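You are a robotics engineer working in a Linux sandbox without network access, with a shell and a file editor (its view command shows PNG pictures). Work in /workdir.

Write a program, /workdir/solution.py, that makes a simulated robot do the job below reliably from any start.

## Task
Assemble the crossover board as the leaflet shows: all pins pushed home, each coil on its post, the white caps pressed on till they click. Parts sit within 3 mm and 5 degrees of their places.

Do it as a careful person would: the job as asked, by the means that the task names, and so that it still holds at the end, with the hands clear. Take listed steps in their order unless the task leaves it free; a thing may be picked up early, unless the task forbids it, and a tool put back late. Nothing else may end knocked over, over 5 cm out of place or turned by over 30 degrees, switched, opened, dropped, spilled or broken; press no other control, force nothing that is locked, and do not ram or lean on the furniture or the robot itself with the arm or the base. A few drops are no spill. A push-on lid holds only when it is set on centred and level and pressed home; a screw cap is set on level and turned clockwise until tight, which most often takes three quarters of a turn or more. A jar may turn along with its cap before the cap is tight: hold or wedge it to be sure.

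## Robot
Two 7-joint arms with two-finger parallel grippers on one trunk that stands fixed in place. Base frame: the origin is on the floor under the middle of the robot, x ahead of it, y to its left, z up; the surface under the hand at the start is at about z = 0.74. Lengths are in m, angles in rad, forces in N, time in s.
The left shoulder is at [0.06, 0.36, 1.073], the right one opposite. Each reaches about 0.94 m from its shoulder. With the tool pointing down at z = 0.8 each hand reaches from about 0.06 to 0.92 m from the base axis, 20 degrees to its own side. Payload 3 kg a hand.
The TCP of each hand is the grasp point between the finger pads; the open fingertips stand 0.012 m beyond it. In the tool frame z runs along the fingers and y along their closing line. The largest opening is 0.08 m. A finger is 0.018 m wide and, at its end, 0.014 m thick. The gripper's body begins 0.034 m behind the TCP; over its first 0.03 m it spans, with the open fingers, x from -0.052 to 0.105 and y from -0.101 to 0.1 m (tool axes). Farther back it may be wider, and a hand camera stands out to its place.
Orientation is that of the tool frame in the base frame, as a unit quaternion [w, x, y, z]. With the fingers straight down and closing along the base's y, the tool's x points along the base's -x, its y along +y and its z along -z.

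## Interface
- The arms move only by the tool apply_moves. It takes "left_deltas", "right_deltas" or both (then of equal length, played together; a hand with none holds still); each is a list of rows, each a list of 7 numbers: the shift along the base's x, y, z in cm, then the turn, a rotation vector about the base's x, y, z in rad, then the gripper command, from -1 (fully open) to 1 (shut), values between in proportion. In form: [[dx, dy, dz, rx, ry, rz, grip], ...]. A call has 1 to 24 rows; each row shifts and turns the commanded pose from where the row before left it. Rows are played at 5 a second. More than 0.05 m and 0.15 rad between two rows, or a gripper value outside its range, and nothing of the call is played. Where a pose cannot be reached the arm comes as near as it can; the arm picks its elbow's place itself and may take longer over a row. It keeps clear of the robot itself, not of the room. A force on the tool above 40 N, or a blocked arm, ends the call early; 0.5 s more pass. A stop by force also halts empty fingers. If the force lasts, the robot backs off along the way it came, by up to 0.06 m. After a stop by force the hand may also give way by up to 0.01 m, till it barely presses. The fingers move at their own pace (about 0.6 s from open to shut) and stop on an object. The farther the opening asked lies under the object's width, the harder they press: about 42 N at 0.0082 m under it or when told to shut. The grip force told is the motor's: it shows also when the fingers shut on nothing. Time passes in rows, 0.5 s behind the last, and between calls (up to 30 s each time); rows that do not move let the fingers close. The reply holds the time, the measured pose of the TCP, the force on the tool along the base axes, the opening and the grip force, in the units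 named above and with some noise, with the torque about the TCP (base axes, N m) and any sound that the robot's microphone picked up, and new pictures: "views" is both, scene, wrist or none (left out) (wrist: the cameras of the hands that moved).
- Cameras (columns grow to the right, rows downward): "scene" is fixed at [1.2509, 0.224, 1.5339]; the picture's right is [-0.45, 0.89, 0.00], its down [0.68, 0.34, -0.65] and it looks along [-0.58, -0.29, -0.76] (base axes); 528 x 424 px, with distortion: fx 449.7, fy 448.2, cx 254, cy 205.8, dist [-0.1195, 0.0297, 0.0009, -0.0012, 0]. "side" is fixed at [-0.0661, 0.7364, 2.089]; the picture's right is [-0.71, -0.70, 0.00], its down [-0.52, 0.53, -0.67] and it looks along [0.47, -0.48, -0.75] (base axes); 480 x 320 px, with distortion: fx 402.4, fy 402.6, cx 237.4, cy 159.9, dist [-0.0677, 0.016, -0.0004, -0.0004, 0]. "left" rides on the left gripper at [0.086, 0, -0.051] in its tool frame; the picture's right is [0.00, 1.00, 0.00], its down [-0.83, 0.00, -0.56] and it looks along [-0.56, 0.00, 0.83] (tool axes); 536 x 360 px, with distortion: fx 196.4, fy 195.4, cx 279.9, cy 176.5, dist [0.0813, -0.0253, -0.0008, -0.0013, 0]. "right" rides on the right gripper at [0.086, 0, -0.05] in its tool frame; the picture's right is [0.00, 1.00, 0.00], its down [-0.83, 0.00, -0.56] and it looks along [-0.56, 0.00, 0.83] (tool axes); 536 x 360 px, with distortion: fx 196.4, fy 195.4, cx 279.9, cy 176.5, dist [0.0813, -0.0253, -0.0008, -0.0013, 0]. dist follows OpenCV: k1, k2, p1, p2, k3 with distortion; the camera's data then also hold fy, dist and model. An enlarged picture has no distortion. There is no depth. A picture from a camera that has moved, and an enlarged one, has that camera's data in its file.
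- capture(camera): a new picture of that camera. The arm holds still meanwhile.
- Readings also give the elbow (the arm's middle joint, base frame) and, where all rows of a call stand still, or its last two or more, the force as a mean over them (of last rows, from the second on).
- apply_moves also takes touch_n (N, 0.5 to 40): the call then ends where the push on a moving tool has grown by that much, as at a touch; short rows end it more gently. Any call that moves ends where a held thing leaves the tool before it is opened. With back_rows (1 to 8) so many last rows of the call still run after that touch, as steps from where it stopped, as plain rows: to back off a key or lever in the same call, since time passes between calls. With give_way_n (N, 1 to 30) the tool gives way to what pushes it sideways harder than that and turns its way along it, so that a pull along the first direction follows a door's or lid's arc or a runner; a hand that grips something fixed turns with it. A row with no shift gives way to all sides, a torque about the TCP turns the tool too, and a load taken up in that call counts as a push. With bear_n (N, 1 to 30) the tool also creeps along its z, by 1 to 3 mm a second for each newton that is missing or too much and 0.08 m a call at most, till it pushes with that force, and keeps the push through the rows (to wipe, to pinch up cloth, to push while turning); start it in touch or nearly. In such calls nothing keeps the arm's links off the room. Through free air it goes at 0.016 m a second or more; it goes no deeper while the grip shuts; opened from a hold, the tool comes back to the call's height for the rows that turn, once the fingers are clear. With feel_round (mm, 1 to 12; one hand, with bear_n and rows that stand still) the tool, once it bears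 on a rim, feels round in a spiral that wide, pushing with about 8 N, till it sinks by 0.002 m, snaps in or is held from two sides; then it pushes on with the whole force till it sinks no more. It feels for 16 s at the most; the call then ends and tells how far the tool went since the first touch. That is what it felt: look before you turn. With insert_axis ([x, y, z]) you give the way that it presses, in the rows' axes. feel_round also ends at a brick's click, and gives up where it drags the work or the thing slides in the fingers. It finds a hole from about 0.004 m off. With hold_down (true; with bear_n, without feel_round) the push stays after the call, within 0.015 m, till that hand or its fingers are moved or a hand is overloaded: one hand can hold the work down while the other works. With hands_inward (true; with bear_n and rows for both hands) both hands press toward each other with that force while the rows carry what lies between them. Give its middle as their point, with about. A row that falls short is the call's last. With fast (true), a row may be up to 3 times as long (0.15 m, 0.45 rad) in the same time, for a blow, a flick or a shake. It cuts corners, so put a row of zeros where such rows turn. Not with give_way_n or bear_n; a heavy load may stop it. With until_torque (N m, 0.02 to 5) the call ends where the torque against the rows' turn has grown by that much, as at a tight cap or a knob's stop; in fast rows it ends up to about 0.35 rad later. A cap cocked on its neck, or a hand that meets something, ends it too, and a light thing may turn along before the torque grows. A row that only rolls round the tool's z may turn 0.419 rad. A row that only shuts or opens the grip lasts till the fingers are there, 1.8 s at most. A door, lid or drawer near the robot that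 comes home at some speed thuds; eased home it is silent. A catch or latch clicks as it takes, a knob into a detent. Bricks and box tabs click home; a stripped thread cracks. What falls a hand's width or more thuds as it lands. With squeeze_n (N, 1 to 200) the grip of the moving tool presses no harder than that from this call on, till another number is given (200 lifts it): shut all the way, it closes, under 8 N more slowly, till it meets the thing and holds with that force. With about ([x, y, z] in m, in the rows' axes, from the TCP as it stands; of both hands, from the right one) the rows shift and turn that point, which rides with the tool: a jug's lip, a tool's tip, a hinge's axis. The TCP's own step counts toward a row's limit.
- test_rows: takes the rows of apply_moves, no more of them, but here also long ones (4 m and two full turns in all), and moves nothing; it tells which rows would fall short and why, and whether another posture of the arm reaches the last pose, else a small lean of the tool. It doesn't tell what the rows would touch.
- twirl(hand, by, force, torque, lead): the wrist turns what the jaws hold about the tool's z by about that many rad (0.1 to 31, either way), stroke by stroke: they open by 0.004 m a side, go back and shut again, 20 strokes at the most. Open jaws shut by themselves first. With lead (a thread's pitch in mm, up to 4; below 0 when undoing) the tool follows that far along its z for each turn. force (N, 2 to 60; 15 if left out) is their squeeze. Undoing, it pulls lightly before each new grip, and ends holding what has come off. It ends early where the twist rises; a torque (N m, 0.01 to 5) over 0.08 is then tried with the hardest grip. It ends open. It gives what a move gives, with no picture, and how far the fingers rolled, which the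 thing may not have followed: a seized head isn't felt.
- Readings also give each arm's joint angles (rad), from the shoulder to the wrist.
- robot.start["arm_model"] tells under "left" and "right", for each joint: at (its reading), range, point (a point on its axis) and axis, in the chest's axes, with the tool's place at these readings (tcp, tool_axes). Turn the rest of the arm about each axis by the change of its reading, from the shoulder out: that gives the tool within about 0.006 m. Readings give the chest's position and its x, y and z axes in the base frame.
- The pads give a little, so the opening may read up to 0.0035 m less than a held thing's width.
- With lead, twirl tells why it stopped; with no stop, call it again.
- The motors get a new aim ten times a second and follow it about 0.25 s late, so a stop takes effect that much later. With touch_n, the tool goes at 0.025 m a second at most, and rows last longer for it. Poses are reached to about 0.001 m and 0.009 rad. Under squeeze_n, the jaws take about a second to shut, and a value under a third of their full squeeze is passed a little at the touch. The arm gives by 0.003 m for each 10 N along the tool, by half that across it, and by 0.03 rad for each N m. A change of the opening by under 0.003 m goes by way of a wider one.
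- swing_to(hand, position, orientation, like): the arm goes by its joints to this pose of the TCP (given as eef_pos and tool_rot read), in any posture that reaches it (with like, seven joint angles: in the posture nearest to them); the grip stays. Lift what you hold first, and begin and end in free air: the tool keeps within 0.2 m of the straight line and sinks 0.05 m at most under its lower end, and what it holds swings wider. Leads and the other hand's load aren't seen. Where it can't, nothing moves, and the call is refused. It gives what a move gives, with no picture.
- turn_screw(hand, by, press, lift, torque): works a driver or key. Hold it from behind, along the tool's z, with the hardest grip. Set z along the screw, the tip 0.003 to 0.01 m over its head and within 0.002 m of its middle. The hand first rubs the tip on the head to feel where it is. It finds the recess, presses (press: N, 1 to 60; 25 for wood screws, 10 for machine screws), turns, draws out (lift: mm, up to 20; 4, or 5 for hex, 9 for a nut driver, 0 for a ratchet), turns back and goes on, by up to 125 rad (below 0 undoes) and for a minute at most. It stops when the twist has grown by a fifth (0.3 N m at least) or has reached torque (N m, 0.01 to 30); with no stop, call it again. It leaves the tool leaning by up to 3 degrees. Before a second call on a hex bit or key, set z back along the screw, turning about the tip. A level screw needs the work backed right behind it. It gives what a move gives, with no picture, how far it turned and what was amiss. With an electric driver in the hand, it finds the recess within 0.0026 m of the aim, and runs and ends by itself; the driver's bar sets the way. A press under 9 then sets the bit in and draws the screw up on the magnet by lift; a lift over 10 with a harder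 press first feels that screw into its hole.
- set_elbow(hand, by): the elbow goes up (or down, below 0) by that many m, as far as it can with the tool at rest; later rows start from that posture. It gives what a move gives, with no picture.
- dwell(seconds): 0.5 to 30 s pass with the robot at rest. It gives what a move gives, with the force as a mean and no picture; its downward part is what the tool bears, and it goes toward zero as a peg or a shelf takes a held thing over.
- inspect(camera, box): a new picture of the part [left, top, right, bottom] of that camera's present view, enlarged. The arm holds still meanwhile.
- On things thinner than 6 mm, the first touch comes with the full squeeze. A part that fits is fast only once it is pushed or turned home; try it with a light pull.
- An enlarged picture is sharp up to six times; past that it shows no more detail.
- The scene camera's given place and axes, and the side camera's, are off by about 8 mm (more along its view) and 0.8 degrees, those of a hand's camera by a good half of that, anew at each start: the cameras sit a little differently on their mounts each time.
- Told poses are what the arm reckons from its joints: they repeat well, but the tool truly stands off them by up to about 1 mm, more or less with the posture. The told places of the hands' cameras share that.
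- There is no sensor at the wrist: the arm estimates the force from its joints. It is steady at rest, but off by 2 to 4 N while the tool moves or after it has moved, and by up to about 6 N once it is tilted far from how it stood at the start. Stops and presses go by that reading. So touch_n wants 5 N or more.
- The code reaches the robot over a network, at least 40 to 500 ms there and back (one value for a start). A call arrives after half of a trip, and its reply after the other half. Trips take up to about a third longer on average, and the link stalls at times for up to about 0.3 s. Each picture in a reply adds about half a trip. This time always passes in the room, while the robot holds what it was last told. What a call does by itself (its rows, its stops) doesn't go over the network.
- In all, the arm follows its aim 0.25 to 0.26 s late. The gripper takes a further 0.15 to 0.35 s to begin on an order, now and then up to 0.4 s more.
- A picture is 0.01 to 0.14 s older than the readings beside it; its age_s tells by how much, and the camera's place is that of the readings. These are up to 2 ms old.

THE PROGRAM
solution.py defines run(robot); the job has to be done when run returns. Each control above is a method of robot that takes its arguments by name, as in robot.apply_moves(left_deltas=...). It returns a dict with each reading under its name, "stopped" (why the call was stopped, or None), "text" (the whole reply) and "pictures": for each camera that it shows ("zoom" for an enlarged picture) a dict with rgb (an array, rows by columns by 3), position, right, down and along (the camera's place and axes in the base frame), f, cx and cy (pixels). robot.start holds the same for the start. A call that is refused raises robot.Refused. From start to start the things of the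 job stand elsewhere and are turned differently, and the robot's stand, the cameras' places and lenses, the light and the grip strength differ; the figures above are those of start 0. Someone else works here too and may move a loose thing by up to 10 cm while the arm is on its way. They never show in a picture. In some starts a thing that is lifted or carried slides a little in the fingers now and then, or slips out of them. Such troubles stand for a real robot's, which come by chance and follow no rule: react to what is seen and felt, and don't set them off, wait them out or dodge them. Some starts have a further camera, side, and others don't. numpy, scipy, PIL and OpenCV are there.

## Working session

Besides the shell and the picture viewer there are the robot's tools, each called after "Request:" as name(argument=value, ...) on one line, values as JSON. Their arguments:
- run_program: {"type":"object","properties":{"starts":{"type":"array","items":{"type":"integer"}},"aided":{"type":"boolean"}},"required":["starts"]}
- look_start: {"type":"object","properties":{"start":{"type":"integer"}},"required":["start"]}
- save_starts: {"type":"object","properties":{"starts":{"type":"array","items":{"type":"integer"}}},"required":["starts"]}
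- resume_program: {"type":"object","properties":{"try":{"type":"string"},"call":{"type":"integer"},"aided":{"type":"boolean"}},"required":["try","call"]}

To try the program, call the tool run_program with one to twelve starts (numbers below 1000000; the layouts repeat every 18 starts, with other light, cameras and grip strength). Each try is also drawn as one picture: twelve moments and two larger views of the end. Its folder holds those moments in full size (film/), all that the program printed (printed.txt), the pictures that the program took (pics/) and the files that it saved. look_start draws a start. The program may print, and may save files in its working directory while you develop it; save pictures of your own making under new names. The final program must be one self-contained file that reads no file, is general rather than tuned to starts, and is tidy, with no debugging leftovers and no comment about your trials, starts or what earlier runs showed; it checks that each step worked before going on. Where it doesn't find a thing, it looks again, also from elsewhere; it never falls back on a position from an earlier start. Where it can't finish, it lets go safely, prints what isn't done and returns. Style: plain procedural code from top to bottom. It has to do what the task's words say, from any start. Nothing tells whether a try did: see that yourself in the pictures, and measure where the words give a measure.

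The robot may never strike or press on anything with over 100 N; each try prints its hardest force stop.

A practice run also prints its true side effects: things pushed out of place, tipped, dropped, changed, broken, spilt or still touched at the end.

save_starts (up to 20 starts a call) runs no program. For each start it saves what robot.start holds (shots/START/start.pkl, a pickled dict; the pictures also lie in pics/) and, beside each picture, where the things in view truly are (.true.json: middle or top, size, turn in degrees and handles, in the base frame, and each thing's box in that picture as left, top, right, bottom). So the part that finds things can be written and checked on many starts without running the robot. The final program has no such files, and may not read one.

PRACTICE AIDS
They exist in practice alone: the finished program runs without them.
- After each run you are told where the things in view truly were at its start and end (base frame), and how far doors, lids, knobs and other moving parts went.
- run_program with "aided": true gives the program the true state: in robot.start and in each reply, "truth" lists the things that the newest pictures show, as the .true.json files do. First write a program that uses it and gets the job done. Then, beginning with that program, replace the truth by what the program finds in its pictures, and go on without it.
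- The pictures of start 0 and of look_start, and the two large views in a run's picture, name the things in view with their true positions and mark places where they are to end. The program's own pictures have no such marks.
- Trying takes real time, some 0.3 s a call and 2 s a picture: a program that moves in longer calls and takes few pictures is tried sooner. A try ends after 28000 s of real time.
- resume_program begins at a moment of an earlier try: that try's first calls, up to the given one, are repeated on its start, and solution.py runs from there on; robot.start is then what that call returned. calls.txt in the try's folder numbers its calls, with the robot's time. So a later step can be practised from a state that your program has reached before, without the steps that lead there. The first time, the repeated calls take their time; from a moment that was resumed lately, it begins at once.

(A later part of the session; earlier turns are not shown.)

View /workdir/pics/m0.png

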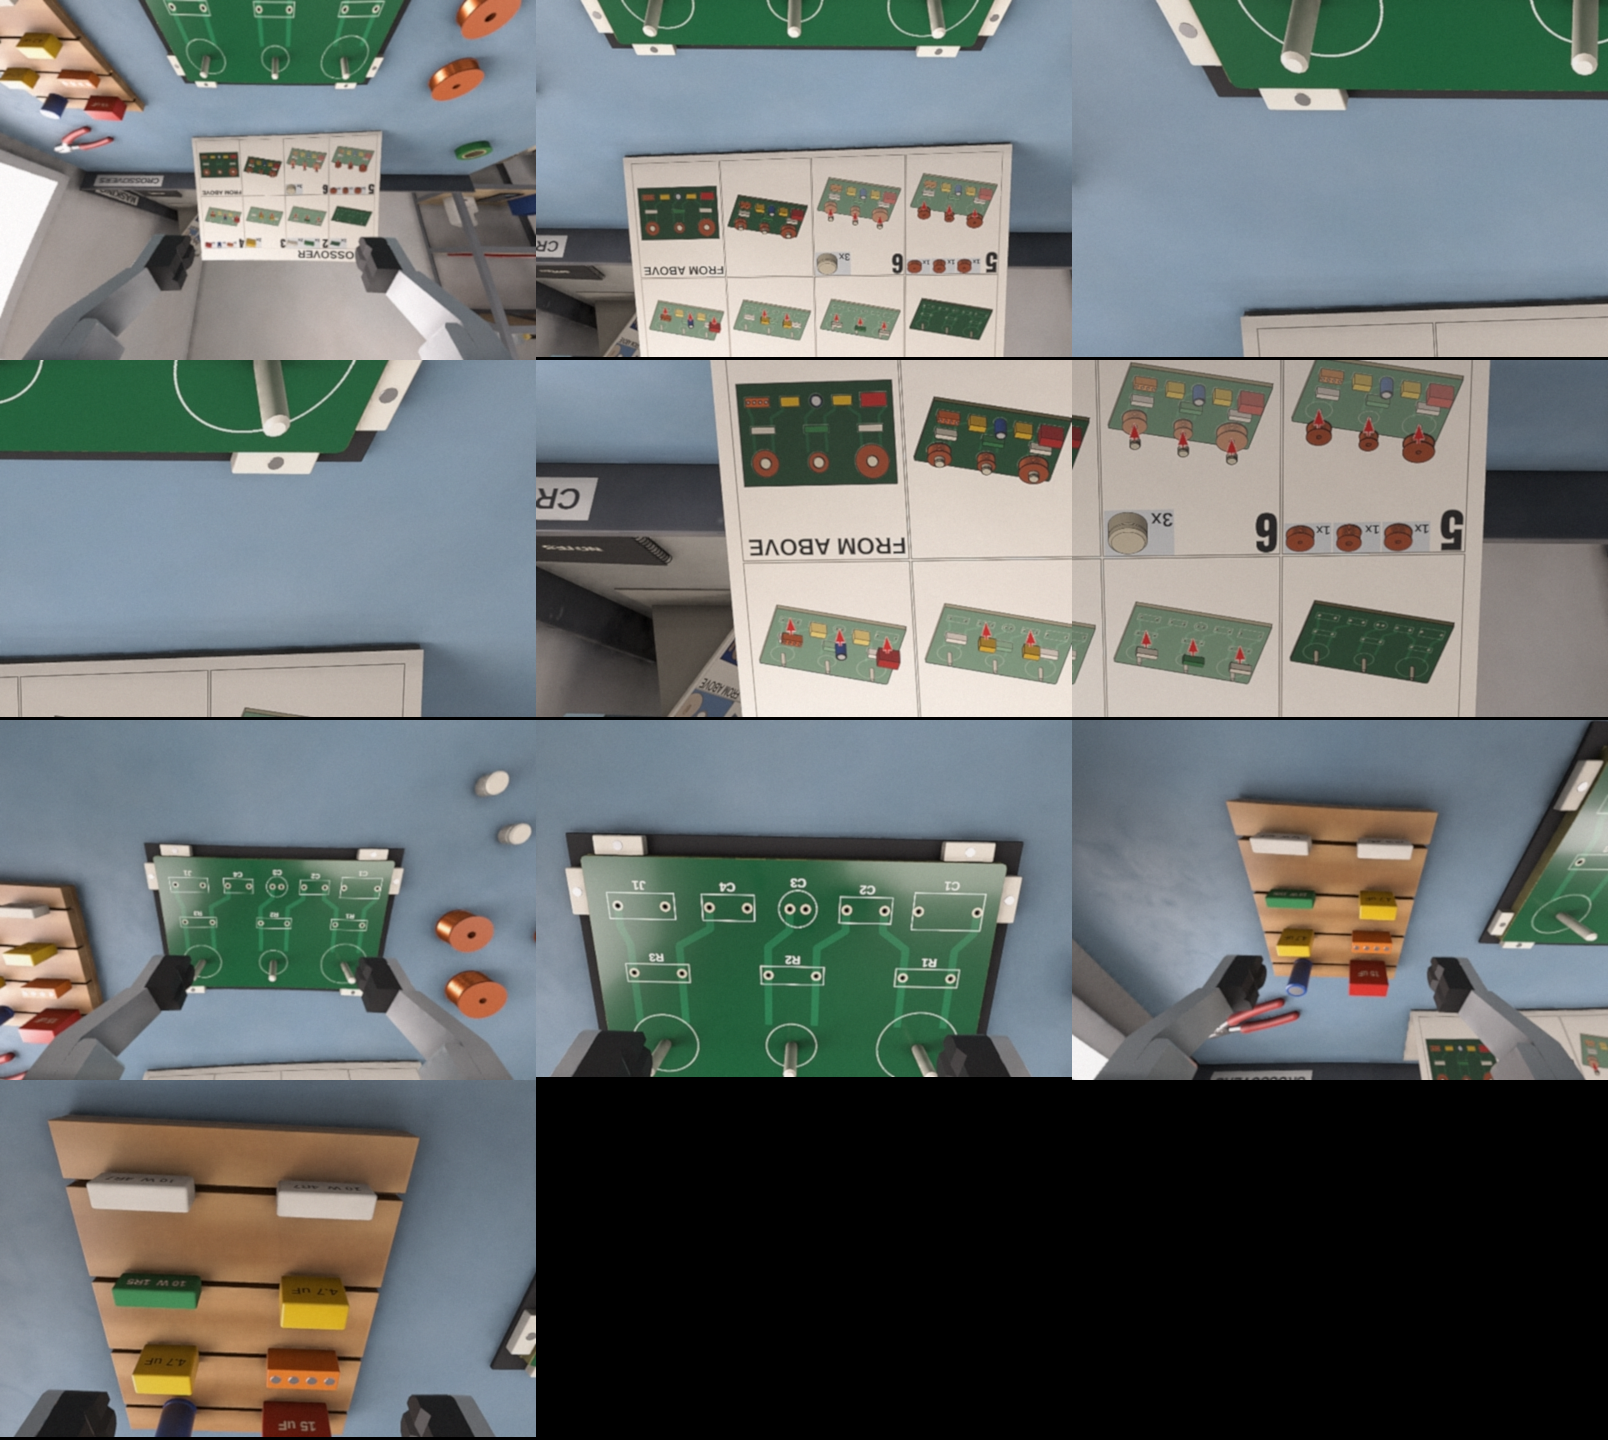

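View /workdir/runs/003_start0/film.png

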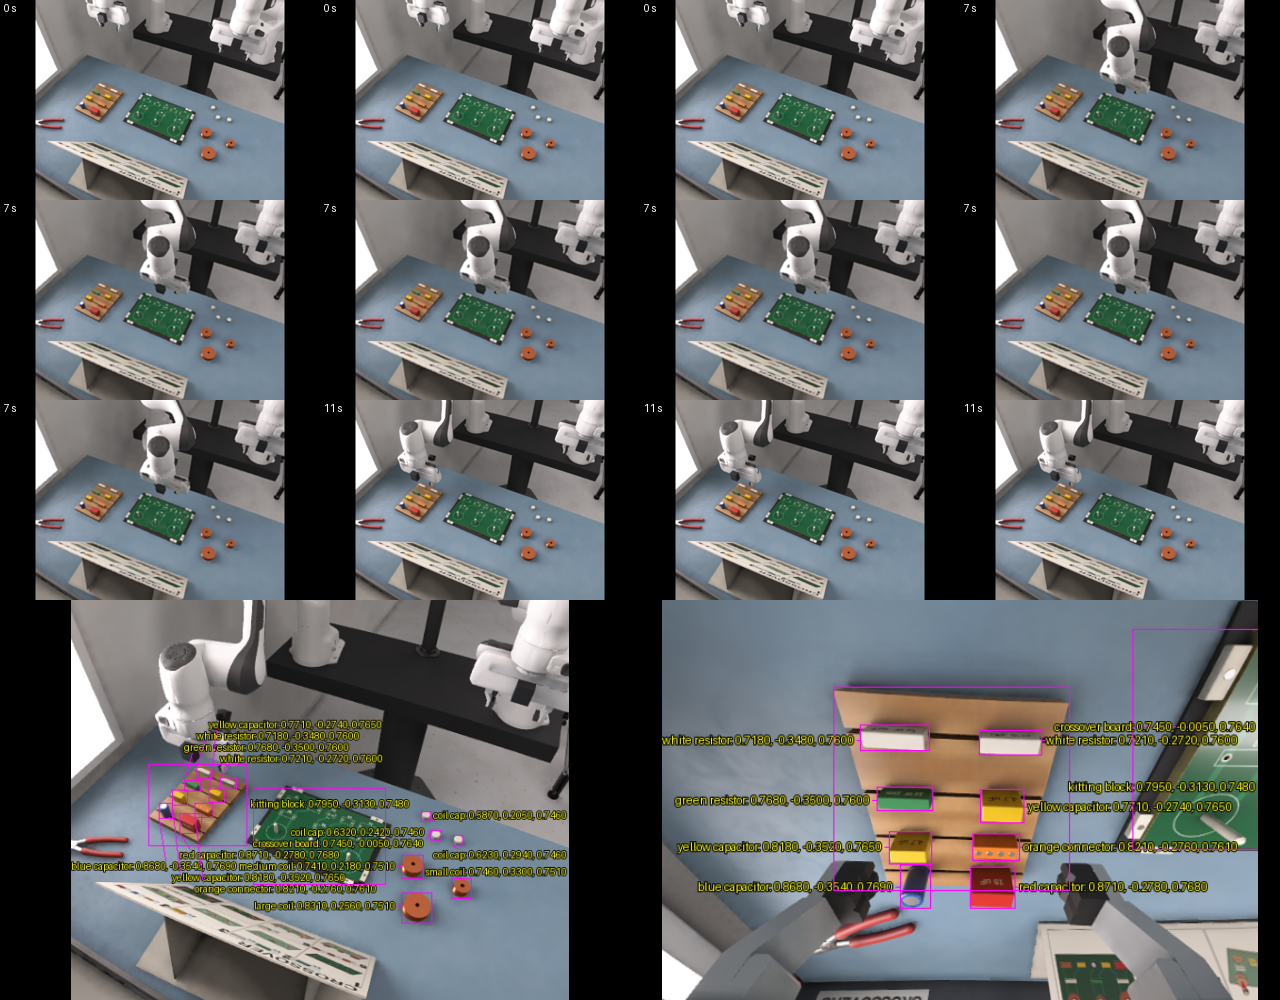

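```bash
cd /workdir; cat > solution.py <<'EOF'
import numpy as np, pickle
from scipy.spatial.transform import Rotation as Rot

def rot(q): return Rot.from_quat([q[1],q[2],q[3],q[0]])
DOWN = Rot.from_matrix([[-1,0,0],[0,1,0],[0,0,-1]])
def ori(yaw,pitch=0,roll=0):
    return Rot.from_euler('z',yaw,degrees=True)*Rot.from_euler('y',pitch,degrees=True)*Rot.from_euler('x',roll,degrees=True)*DOWN
def run(robot):
    st = dict(robot.start)
    log=[]
    cmd={h:(np.array(st[h+'_eef_pos']),rot(st[h+'_tool_rot'])) for h in ('left','right')}
    def move(hand,p,R,grip=-1):
        p0,R0=cmd[hand]
        d=np.array(p)-p0; rv=(R*R0.inv()).as_rotvec()
        n=int(max(np.linalg.norm(d)/0.04,np.linalg.norm(rv)/0.13))+1
        r=robot.apply_moves(**{hand+'_deltas':[list(d*100/n)+list(rv/n)+[grip]]*n})
        st.update(r); cmd[hand]=(np.array(p),R)
        print(hand,np.round(p,3),'err',np.round((np.array(st[hand+'_eef_pos'])-p)*1000,1),np.round((rot(st[hand+'_tool_rot'])*R.inv()).as_rotvec(),3),r['stopped'],[l for l in r['text'].split('\n') if ':' not in l or 'short' in l])
    def zoom(cam,box,tag=''):
        r=robot.inspect(camera=cam,box=[int(b) for b in box]); log.append((tag,cam,dict(st),r)); 
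    def zoomat(cam,P,size,tag):
        p=np.array(st[cam+'_eef_pos']);R=rot(st[cam+'_tool_rot']).as_matrix()
        q=R.T@(np.array(P)-p)-[0.086,0,-0.051]
        c=np.array([[0,1,0],[-.8266,0,-.5629],[-.5629,0,.8266]])@q
        x=c[:2]/c[2]; r2=x@x; x=x*(1+.0813*r2-.0253*r2*r2)
        u,v=x*196+[279.9,176.5]; w=max(size*196/c[2]/2,45); h=w*360/536
        zoom(cam,[max(u-w,0),max(v-h,0),min(u+w,536),min(v+h,360)],tag)
    def cap(cam,tag=''):
        r=robot.capture(camera=cam); log.append((tag,cam,dict(st),r))
    move('left',[0.5,0.35,1.05],DOWN)
    move('right',[0.70,0.0,1.0],ori(0,-34))
    move('right',[0.80,0.0,0.97],ori(0,-40))
    cap('right','leaf')
    for y in (-0.15,-0.05,0.05,0.15):
        for x,z in((0.985,0.81),(1.05,0.92)):
            zoomat('right',[x,y,z],0.14,'leaf')
    move('right',[0.70,0.0,1.0],ori(0,-34))
    for p,R in [([0.72,-0.03,0.90],ori(0,15)),([0.66,-0.03,0.85],ori(0,0)),([0.72,-0.05,0.87],ori(45,10)),([0.72,-0.06,0.87],ori(90,10)),([0.72,-0.0,0.87],ori(-45,10)),([0.70,-0.02,0.87],ori(-90,0)),([0.68,-0.04,0.87],ori(0,-10,15)),([0.68,-0.04,0.87],ori(0,10,-15))]:
        move('right',p,R)
        zoomat('right',[0.72,-0.005,0.75],0.30,'board')
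    move('right',[0.66,-0.03,0.80],ori(0,5))
    zoomat('right',[0.68,-0.005,0.75],0.05,'hole')
    zoomat('right',[0.80,-0.005,0.77],0.05,'post')
    zoom('right',[130,200,400,360],'fing')
    move('right',[0.66,-0.03,0.90],ori(0,5))
    move('right',[0.78,-0.31,0.90],ori(0,15))
    zoomat('right',[0.795,-0.313,0.76],0.30,'kit')
    move('right',[0.78,-0.31,0.83],ori(0,0))
    zoomat('right',[0.868,-0.354,0.77],0.06,'kit')
    zoomat('right',[0.821,-0.276,0.761],0.06,'kit')
    move('right',[0.78,-0.31,0.83],ori(90,0))
    zoomat('right',[0.795,-0.313,0.76],0.26,'kit')
    move('left',[0.60,0.22,0.80],ori(0,0))
    zoomat('left',[0.632,0.242,0.746],0.05,'cap')
    zoomat('left',[0.741,0.218,0.751],0.08,'coil')
    move('left',[0.60,0.22,0.90],ori(0,0))
    move('left',[0.60,0.05,0.90],ori(-90,-45))
    cap('left','hand')
    zoomat('left',[0.78,-0.31,0.90],0.4,'hand')
    pickle.dump(log,open('log.pkl','wb'))
EOF
cat > mont.py <<'EOF'
import sys,glob
from PIL import Image, ImageDraw
def mont(fs,out,cols=3,w=536,h=360,rot=False):
    rows=(len(fs)+cols-1)//cols
    W=Image.new('RGB',(w*cols,h*rows))
    for s,f in enumerate(fs):
        im=Image.open(f) if isinstance(f,str) else Image.fromarray(f)
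        if rot: im=im.rotate(180)
        im.thumbnail((w,h))
        if isinstance(f,str): ImageDraw.Draw(im).text((2,2),f.split('/')[-1][:-4],fill=(255,255,0))
        W.paste(im,((s%cols)*w,(s//cols)*h))
    W.save(out)
if __name__=='__main__':
    d=sys.argv[1]; a,b=int(sys.argv[2]),int(sys.argv[3])
    cols=int(sys.argv[4]) if len(sys.argv)>4 else 3
    w=int(sys.argv[5]) if len(sys.argv)>5 else 536
    fs=[f for f in sorted(glob.glob(d+'/pics/*.png')) if a<=int(f.split('/')[-1].split('_')[0])<=b]
    mont(fs,'/workdir/pics/m.png',cols,w,w*360//536,rot=len(sys.argv)>6)
    print(len(fs))
EOF
```

```text
(no output)
```

Request:
run_program(starts=[0])

```text
start 0: the program ran to its end; ended at 46 s after 48 calls; force stops 0; side effects: none; picture: runs/004_start0/film.png
truly, at the start (base frame, m): large coil middle [0.831, 0.256, 0.751], turned -77.0 degrees; small coil middle [0.746, 0.33, 0.751], turned -83.0 degrees; medium coil middle [0.741, 0.218, 0.751], turned -68.0 degrees; white resistor middle [0.721, -0.272, 0.76], turned -92.0 degrees; green resistor middle [0.768, -0.35, 0.76], turned -92.0 degrees; white resistor middle [0.718, -0.348, 0.76], turned -92.0 degrees; red capacitor middle [0.871, -0.278, 0.768], turned -92.0 degrees; yellow capacitor middle [0.771, -0.274, 0.765], turned -92.0 degrees; blue capacitor middle [0.868, -0.354, 0.769], turned -92.0 degrees; yellow capacitor middle [0.818, -0.352, 0.765], turned -92.0 degrees; orange connector middle [0.821, -0.276, 0.761], turned -92.0 degrees; coil cap middle [0.587, 0.205, 0.746], turned -94.0 degrees; coil cap middle [0.632, 0.242, 0.746], turned -91.0 degrees; coil cap middle [0.623, 0.294, 0.746], turned -69.0 degrees; kitting block middle [0.795, -0.313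, 0.748], turned -92.0 degrees; crossover board middle [0.745, -0.005, 0.764], turned -90.0 degrees
truly, at the end (base frame, m): large coil middle [0.831, 0.256, 0.751], turned -77.0 degrees; small coil middle [0.746, 0.33, 0.751], turned -83.0 degrees; medium coil middle [0.741, 0.218, 0.751], turned -68.0 degrees; white resistor middle [0.721, -0.272, 0.76], turned -92.0 degrees; green resistor middle [0.768, -0.35, 0.76], turned -92.0 degrees; white resistor middle [0.718, -0.348, 0.76], turned -92.0 degrees; red capacitor middle [0.871, -0.278, 0.768], turned -92.0 degrees; yellow capacitor middle [0.771, -0.274, 0.765], turned -92.0 degrees; blue capacitor middle [0.868, -0.354, 0.769], turned -92.0 degrees; yellow capacitor middle [0.818, -0.352, 0.765], turned -92.0 degrees; orange connector middle [0.821, -0.276, 0.761], turned -92.0 degrees; coil cap middle [0.587, 0.205, 0.746], turned -94.0 degrees; coil cap middle [0.632, 0.242, 0.746], turned -91.0 degrees; coil cap middle [0.623, 0.294, 0.746], turned -69.0 degrees; kitting block middle [0.795, -0.313, 0.748], turned -92.0 degrees; crossover board middle [0.745, -0.005, 0.764], turned -90.0 degrees
left [0.5  0.35 1.05] err [-0.3 -0.3  0.5] [-0.002 -0.004  0.002] None []
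right [0.7 0.  1. ] err [-0.5 -0.6  0.5] [ 0.004  0.001 -0.007] None []
right [0.8  0.   0.97] err [-0.2  0.   1. ] [0.    0.004 0.   ] None []
right [0.7 0.  1. ] err [-0.3 -0.5 -0.2] [ 0.006 -0.008 -0.   ] None []
right [ 0.72 -0.03  0.9 ] err [0.3 0.3 2.1] [ 0.002 -0.001 -0.002] None []
right [ 0.66 -0.03  0.85] err [ 0.3 -1.2  0.3] [ 0.004  0.002 -0.004] None []
right [ 0.72 -0.05  0.87] err [ 0.8 -1.3  0.9] [ 0.002 -0.002 -0.   ] None []
right [ 0.72 -0.06  0.87] err [ 0.3 -0.6  0.5] [ 0.     0.001 -0.002] None []
right [ 0.72 -0.    0.87] err [ 0.5 -0.2  0.2] [-0.006 -0.001 -0.005] None []
right [ 0.7  -0.02  0.87] err [ 0.7 -0.3  0.7] [ 0.001 -0.004 -0.007] None []
right [ 0.68 -0.04  0.87] err [ 0.9 -0.1  0.8] [-0.002 -0.002  0.003] None []
right [ 0.68 -0.04  0.87] err [ 0.4 -0.2  1.1] [-0.    -0.008 -0.006] None []
right [ 0.66 -0.03  0.8 ] err [0.4 0.1 1. ] [-0.002 -0.001 -0.006] None []
right [ 0.66 -0.03  0.9 ] err [ 0.5 -0.2  0.6] [-0.    -0.001 -0.006] None []
right [ 0.78 -0.31  0.9 ] err [ 0.5 -0.1  0.2] [ 0.004 -0.005  0.001] None []
right [ 0.78 -0.31  0.83] err [ 1.5 -0.3  0.8] [ 0.004  0.002 -0.006] None []
right [ 0.78 -0.31  0.83] err [ 0.5 -0.2  1. ] [-0.    -0.003  0.003] None []
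left [0.6  0.22 0.8 ] err [ 0.1 -0.3  0.9] [0.002 0.    0.002] None []
left [0.6  0.22 0.9 ] err [-0.4 -0.1  0.9] [ 0.    -0.002  0.004] None []
left [0.6  0.05 0.9 ] err [-0.1  1.   1.1] [-0.    -0.002 -0.002] None []
```

```bash
cd /workdir; ls runs/004_start0/pics/*.png | xargs -n1 basename | tr '\n' ' '; python3 mont.py runs/004_start0 1 13 3 536 r; cp pics/m.png pics/m0.png; python3 mont.py runs/004_start0 31 100 3
```

```text
000_left.png 000_right.png 000_scene.png 000_side.png 005_right.png 006_zoom.png 007_zoom.png 008_zoom.png 009_zoom.png 010_zoom.png 011_zoom.png 012_zoom.png 013_zoom.png 016_zoom.png 019_zoom.png 021_zoom.png 023_zoom.png 026_zoom.png 028_zoom.png 031_zoom.png 033_zoom.png 035_zoom.png 036_zoom.png 037_zoom.png 041_zoom.png 043_zoom.png 044_zoom.png 046_zoom.png 049_zoom.png 050_zoom.png 054_left.png 055_zoom.png 9
13
```

View /workdir/pics/m0.png

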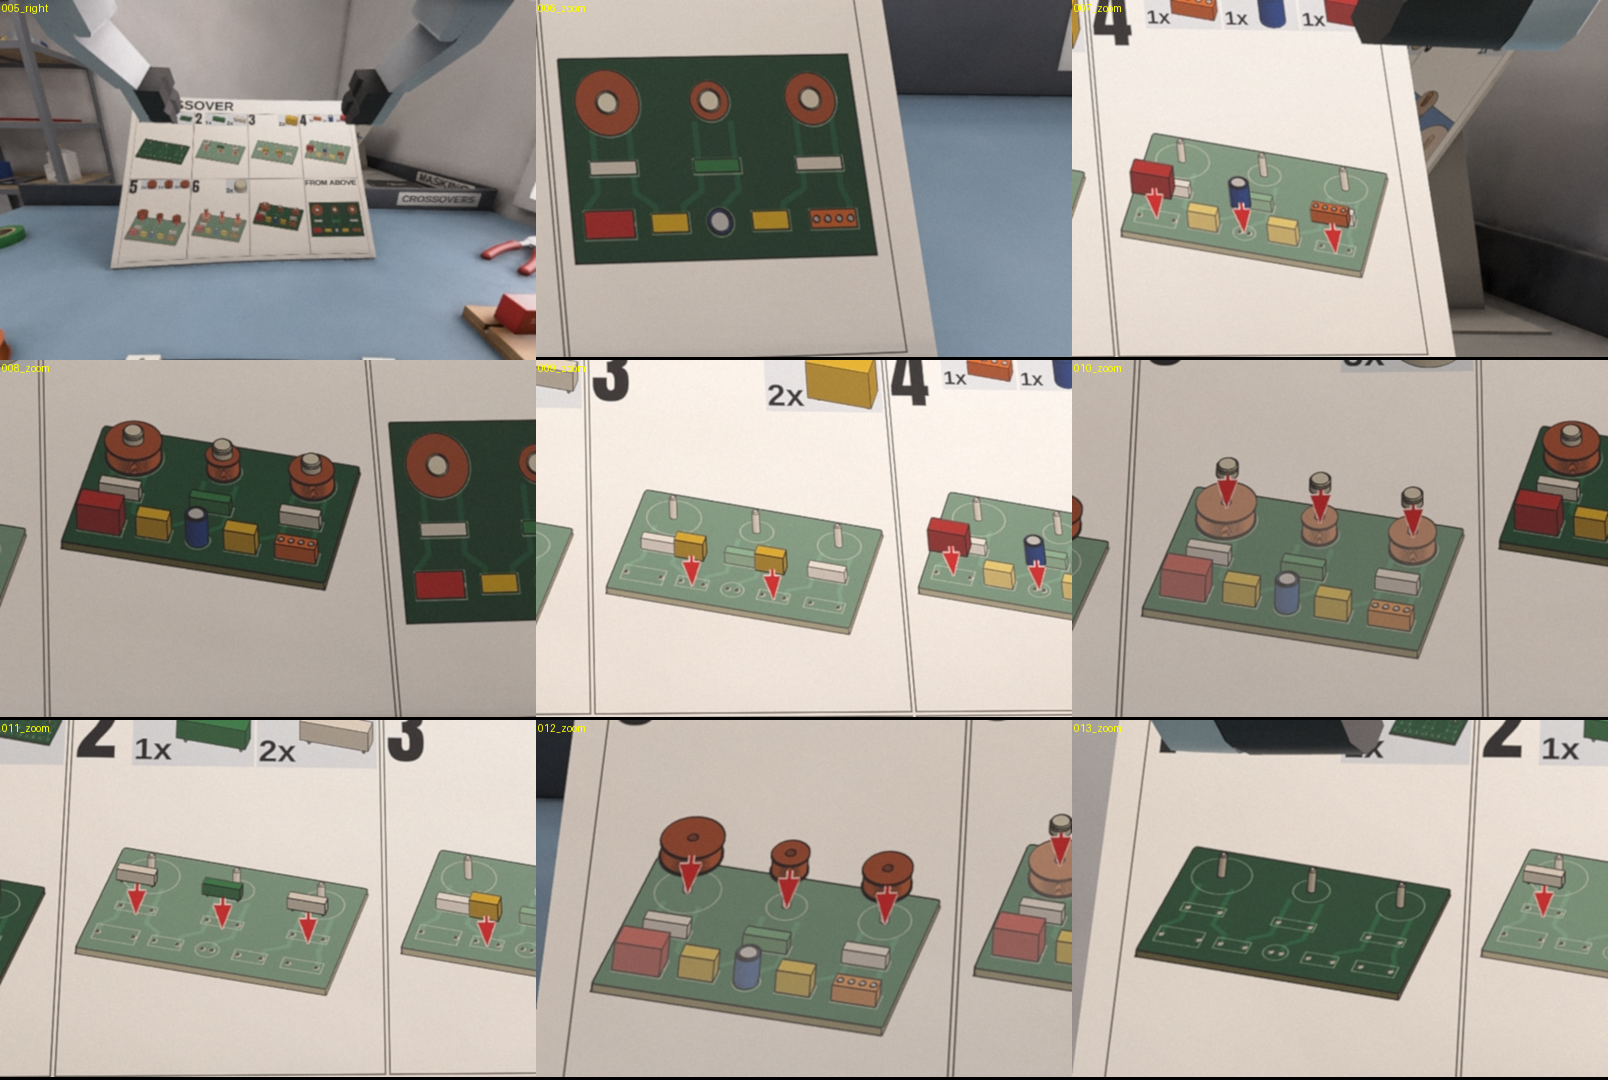

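View /workdir/pics/m.png

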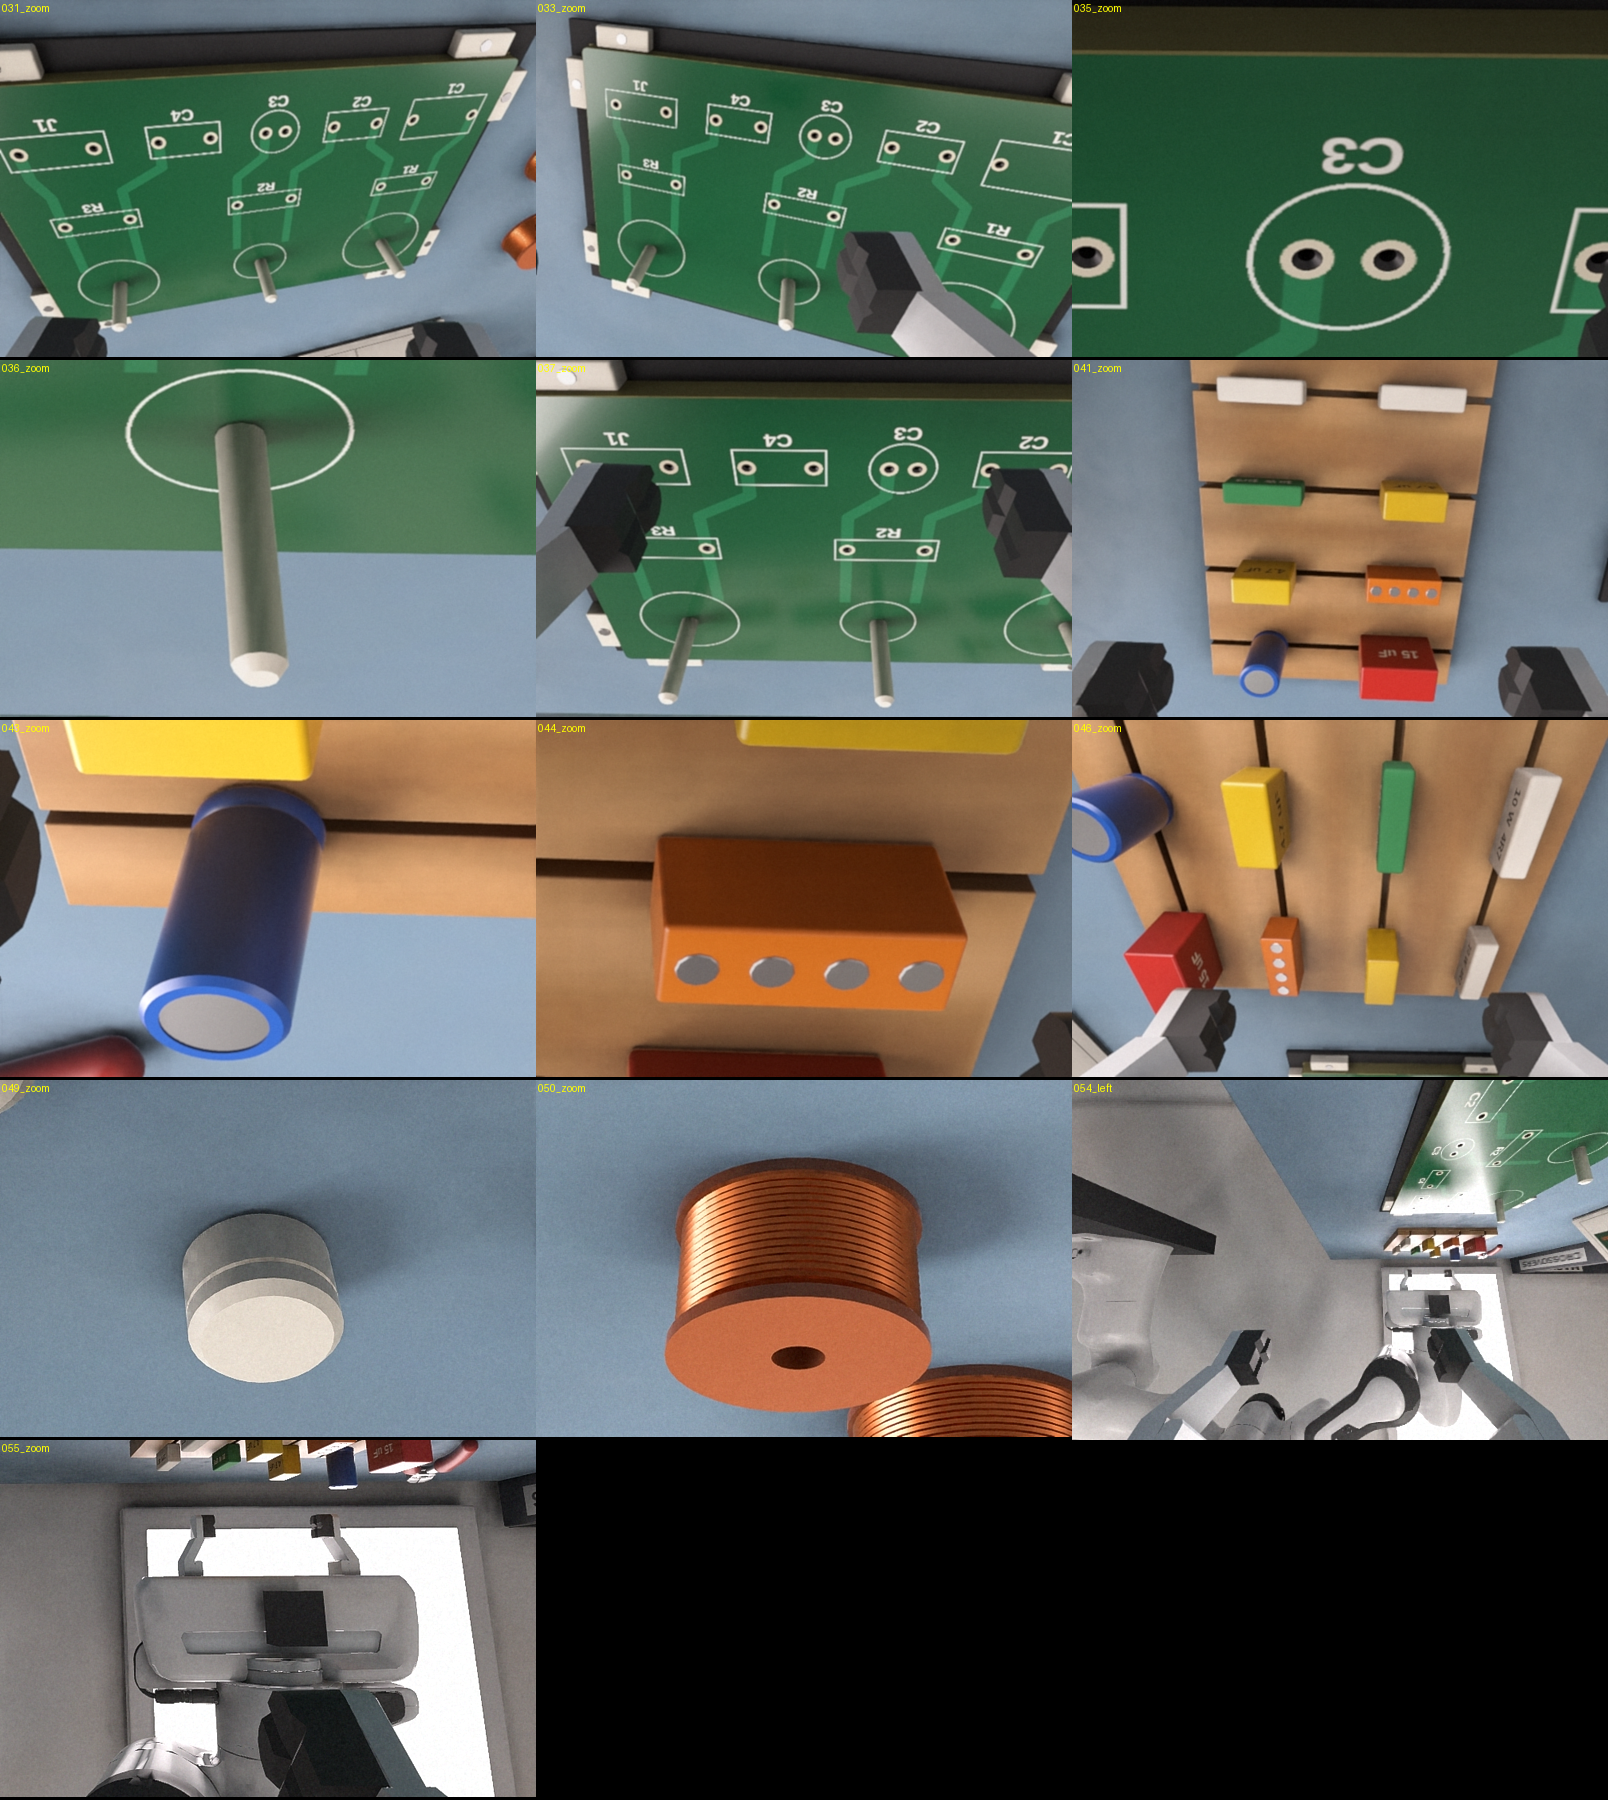

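```bash
cd /workdir; cat > dev.py <<'EOF'
import numpy as np, pickle, cv2
from scipy.spatial.transform import Rotation as Rot
from scipy.optimize import least_squares
def rot(q): return Rot.from_quat([q[1],q[2],q[3],q[0]])
def camR(p):
    return Rot.from_matrix(np.array([p['right'],p['down'],p['along']]).T).as_matrix()
def pose(p,c):
    R=camR(p); return p['position']+R@c[:3], R@Rot.from_rotvec(c[3:6]).as_matrix()
def proj(p,P,c=np.zeros(6)):
    o,R=pose(p,c); q=(np.asarray(P)-o)@R; x=q[...,:2]/q[...,2:]
    if 'dist' in p:
        k1,k2,p1,p2,k3=p['dist']; r2=(x**2).sum(-1); a,b=x[...,0],x[...,1]; s=1+k1*r2+k2*r2*r2
        x=np.stack([a*s+2*p1*a*b+p2*(r2+2*a*a),b*s+p1*(r2+2*b*b)+2*p2*a*b],-1)
    return x*[p['f'],p.get('fy',p['f'])]+[p['cx'],p['cy']]
def ray(p,uv,c=np.zeros(6)):
    o,R=pose(p,c); x=(np.asarray(uv,float)-[p['cx'],p['cy']])/p['f']
    return o,np.concatenate([x,np.ones(x.shape[:-1]+(1,))],-1)@R.T
def back(p,uv,z,c=np.zeros(6)):
    o,d=ray(p,uv,c); return o+d*((z-o[2])/d[...,2:])
def ortho(p,x0,x1,y0,y1,z,res,c=np.zeros(6)):
    X,Y=np.meshgrid(np.arange(x0,x1,res),np.arange(y0,y1,res),indexing='ij')
    uv=proj(p,np.stack([X,Y,np.full_like(X,z)],-1),c).astype(np.float32)
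    return cv2.remap(p['rgb'],uv[...,0],uv[...,1],cv2.INTER_LINEAR)
EOF
cat > t1.py <<'EOF'
from dev import *
from mont import mont
log=pickle.load(open('runs/004_start0/log.pkl','rb'))
V=[(l[2],l[3]['pictures']['zoom']) for l in log if l[0] in('board','fing','hole')]
print({k:v for k,v in V[0][1].items() if k!='rgb'})
for st,p in V:
    R=rot(st['right_tool_rot']).as_matrix(); t=np.array(st['right_eef_pos'])
    print(np.round(R.T@(p['position']-t)*1000,2), np.round(Rot.from_matrix(R.T@camR(p)).as_rotvec(),4))
mont([ortho(p,0.645,0.845,-0.155,0.145,0.75,0.00056) for st,p in V[:9]],'pics/m.png')
EOF
python3 t1.py
```

```text
{'position': array([ 0.6503, -0.0305,  0.972 ]), 'right': array([0.    , 1.    , 0.0024]), 'down': array([ 9.453e-01, -8.000e-04,  3.262e-01]), 'along': array([ 0.3263,  0.0023, -0.9453]), 'f': 421.8, 'cx': 227.1, 'cy': 194.0, 'age_s': 0.017}
[ 85.65  -0.84 -49.5 ] [-0.4649 -0.4637  1.5182]
[ 86.5   -0.84 -50.63] [-0.4688 -0.4687  1.518 ]
[ 86.97  -0.61 -50.5 ] [-0.4688 -0.4692  1.519 ]
[ 86.95  -0.63 -51.01] [-0.4666 -0.4659  1.5182]
[ 86.06  -0.84 -51.29] [-0.4674 -0.4653  1.518 ]
[ 86.17  -0.29 -51.38] [-0.4671 -0.4661  1.5173]
[ 86.36  -0.52 -51.03] [-0.469  -0.4667  1.52  ]
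[ 86.11  -0.57 -50.56] [-0.4679 -0.4666  1.5177]
[ 86.29  -0.61 -50.87] [-0.4689 -0.4674  1.5189]
[ 86.29  -0.61 -50.87] [-0.4692 -0.467   1.519 ]
```

View /workdir/pics/m.png

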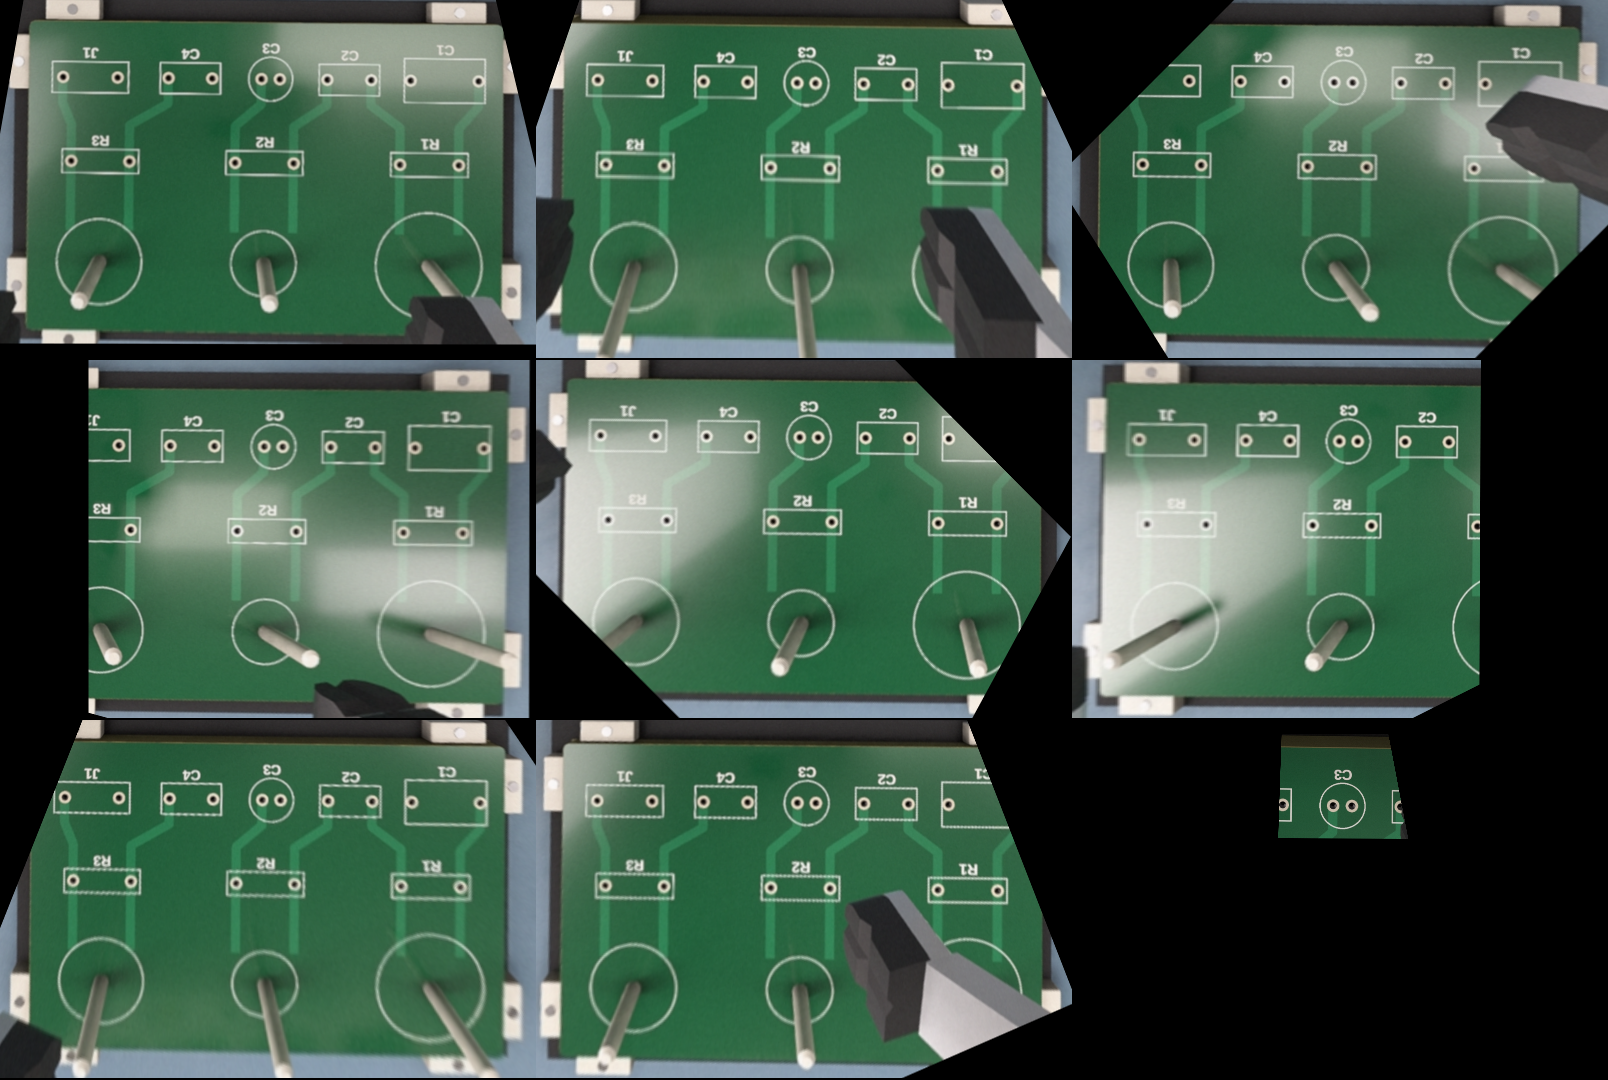

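```bash
cd /workdir; cat > t2.py <<'EOF'
from dev import *
log=pickle.load(open('runs/004_start0/log.pkl','rb'))
print({k:v for k,v in log[10][3].items() if k!='pictures'})
V=[l[3]['pictures']['zoom'] for l in log if l[0] in('board','fing','hole')]
del V[-2]
px=[(63,77),(118,77),(168,78),(212,78),(261,79),(280,79),(327,80),(371,80),(411,80),(478,81),(71,161),(129,161),(235,163),(293,163),(400,165),(459,165)]
H=np.array([[0.645+v*0.00056,-0.155+u*0.00056,0.75] for u,v in px])
res=0.0002
def tmpl():
    n=21; r=np.hypot(*np.meshgrid(np.arange(-n,n+1),np.arange(-n,n+1)))*res
    t=np.where(r<0.0018,-1.0,np.where(r<0.0034,1.0,0.0)).astype(np.float32)
    return cv2.GaussianBlur(t,(0,0),1.5),n
T,n=tmpl()
def detect(p,h,c,s):
    g=ortho(p,h[0]-s-n*res,h[0]+s+n*res,h[1]-s-n*res,h[1]+s+n*res,h[2],res,c).astype(np.float32)[...,0]
    m=cv2.matchTemplate(g,T,cv2.TM_CCOEFF_NORMED)
    i,j=np.unravel_index(m.argmax(),m.shape)
    if not(0<i<m.shape[0]-1 and 0<j<m.shape[1]-1) or m[i,j]<0.6: return None
    di=(m[i-1,j]-m[i+1,j])/2/(m[i-1,j]+m[i+1,j]-2*m[i,j]); dj=(m[i,j-1]-m[i,j+1])/2/(m[i,j-1]+m[i,j+1]-2*m[i,j])
    return proj(p,[h[0]-s+(i+di)*res,h[1]-s+(j+dj)*res,h[2]],c)
c=np.zeros(6)
for s in (0.0045,0.003,0.002):
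    obs=[(a,b,detect(p,h,c,s)) for a,p in enumerate(V) for b,h in enumerate(H)]
    obs=[o for o in obs if o[2] is not None]
    def f(x):
        HH=np.c_[x[7:].reshape(-1,2),np.full(16,x[6])]
        return np.concatenate([proj(V[a],HH[b],x[:6])-uv for a,b,uv in obs])
    r=least_squares(f,np.r_[c,H[0,2],H[:,:2].ravel()],loss='soft_l1',f_scale=0.5,x_scale=0.001)
    c=r.x[:6];H=np.c_[r.x[7:].reshape(-1,2),np.full(16,r.x[6])]
    print(len(obs),np.round(c*1000,2),r.x[6],np.sqrt((r.fun**2).mean()))
print(np.round((H-[0.745,-0.005,0.74])*1000,2))
e=r.fun.reshape(-1,2); A=np.array([o[0] for o in obs])
for a in range(len(V)): print(a,(A==a).sum(),np.round(e[A==a].mean(0),2),np.round(e[A==a].std(0),2), V[a]['f'])
# free poses per view
def f2(x):
    HH=np.c_[x[:32].reshape(-1,2),np.full(16,H[0,2])]; C=x[32:].reshape(-1,6)
    return np.concatenate([proj(V[a],HH[b],c+C[a])-uv for a,b,uv in obs]+[C[:,:3].ravel()/0.0005*0.15,C[:,3:].ravel()/0.001*0.15])
r=least_squares(f2,np.r_[H[:,:2].ravel(),np.zeros(6*len(V))],loss='soft_l1',f_scale=0.5,x_scale=0.001)
print(np.round((r.x[:32].reshape(-1,2)-[0.745,-0.005])*1000,2).tolist()); print(np.round(r.x[32:].reshape(-1,6)*1000,2)); print(r.fun[:2*len(obs)].std())
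pickle.dump((c,H),open('cal0.pkl','wb'))
EOF
python3 t2.py
```

```text
{'stopped': None, 'text': '1.90 times; it has an f, cx and cy of its own', '1.90 times; it has an f, cx and cy of its own': ''}
118 [  1.25   4.41   3.25   6.93   2.08 -14.39] 0.753886881239965 0.2642181059928235
126 [  1.27   4.34   3.21   6.62   2.24 -14.3 ] 0.7538619330336588 0.28649401282666176
126 [  1.27   4.35   3.21   6.63   2.23 -14.29] 0.7538639704568799 0.28624736164125253
[[ -53.06 -111.49   13.86]
 [ -53.2   -81.59   13.86]
 [ -53.29  -53.72   13.86]
 [ -53.39  -29.94   13.86]
 [ -53.48   -3.01   13.86]
 [ -53.53    6.95   13.86]
 [ -53.61   32.92   13.86]
 [ -53.71   56.76   13.86]
 [ -53.81   78.19   13.86]
 [ -53.95  115.42   13.86]
 [  -7.43 -106.27   13.86]
 [  -7.49  -74.42   13.86]
 [  -7.65  -16.77   13.86]
 [  -7.74   15.14   13.86]
 [  -7.95   72.98   13.86]
 [  -7.99  105.     13.86]]
0 16 [0.19 0.23] [0.09 0.08] 421.8
1 16 [-0.23  0.03] [0.12 0.08] 373.6
2 13 [-0.52  0.01] [0.14 0.09] 386.5
3 14 [ 0.61 -0.24] [0.16 0.18] 402.6
4 15 [-0.05 -0.07] [0.17 0.11] 361.0
5 12 [-0.36 -0.25] [0.15 0.13] 331.3
6 16 [0.19 0.03] [0.08 0.08] 374.4
7 15 [0.19 0.04] [0.24 0.18] 375.0
8 9 [-0.16  0.16] [0.12 0.18] 402.8
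[[-52.97, -111.54], [-53.11, -81.71], [-53.22, -53.82], [-53.33, -30.02], [-53.45, -3.08], [-53.5, 6.88], [-53.6, 32.85], [-53.7, 56.72], [-53.79, 78.1], [-53.96, 115.34], [-7.28, -106.37], [-7.37, -74.53], [-7.59, -16.84], [-7.71, 15.08], [-7.94, 72.93], [-8.03, 104.95]]
[[ 0.05  0.11 -0.17 -0.31 -0.15 -0.21]
 [ 0.02 -0.    0.06 -0.42 -0.98 -0.78]
 [-0.18 -0.1   0.05 -0.47 -0.82  0.03]
 [ 0.41 -0.52  0.01 -1.31 -0.59 -0.38]
 [ 0.14 -0.04 -0.21 -0.42 -0.83 -0.45]
 [ 0.03 -0.1  -0.09 -0.21 -1.01  0.6 ]
 [ 0.08  0.01 -0.02 -0.28 -0.23  0.01]
 [ 0.24 -0.02  0.35 -0.91 -0.64 -1.22]
 [ 0.    0.04  0.08 -0.53 -1.35 -1.36]]
0.05657216486936463
```

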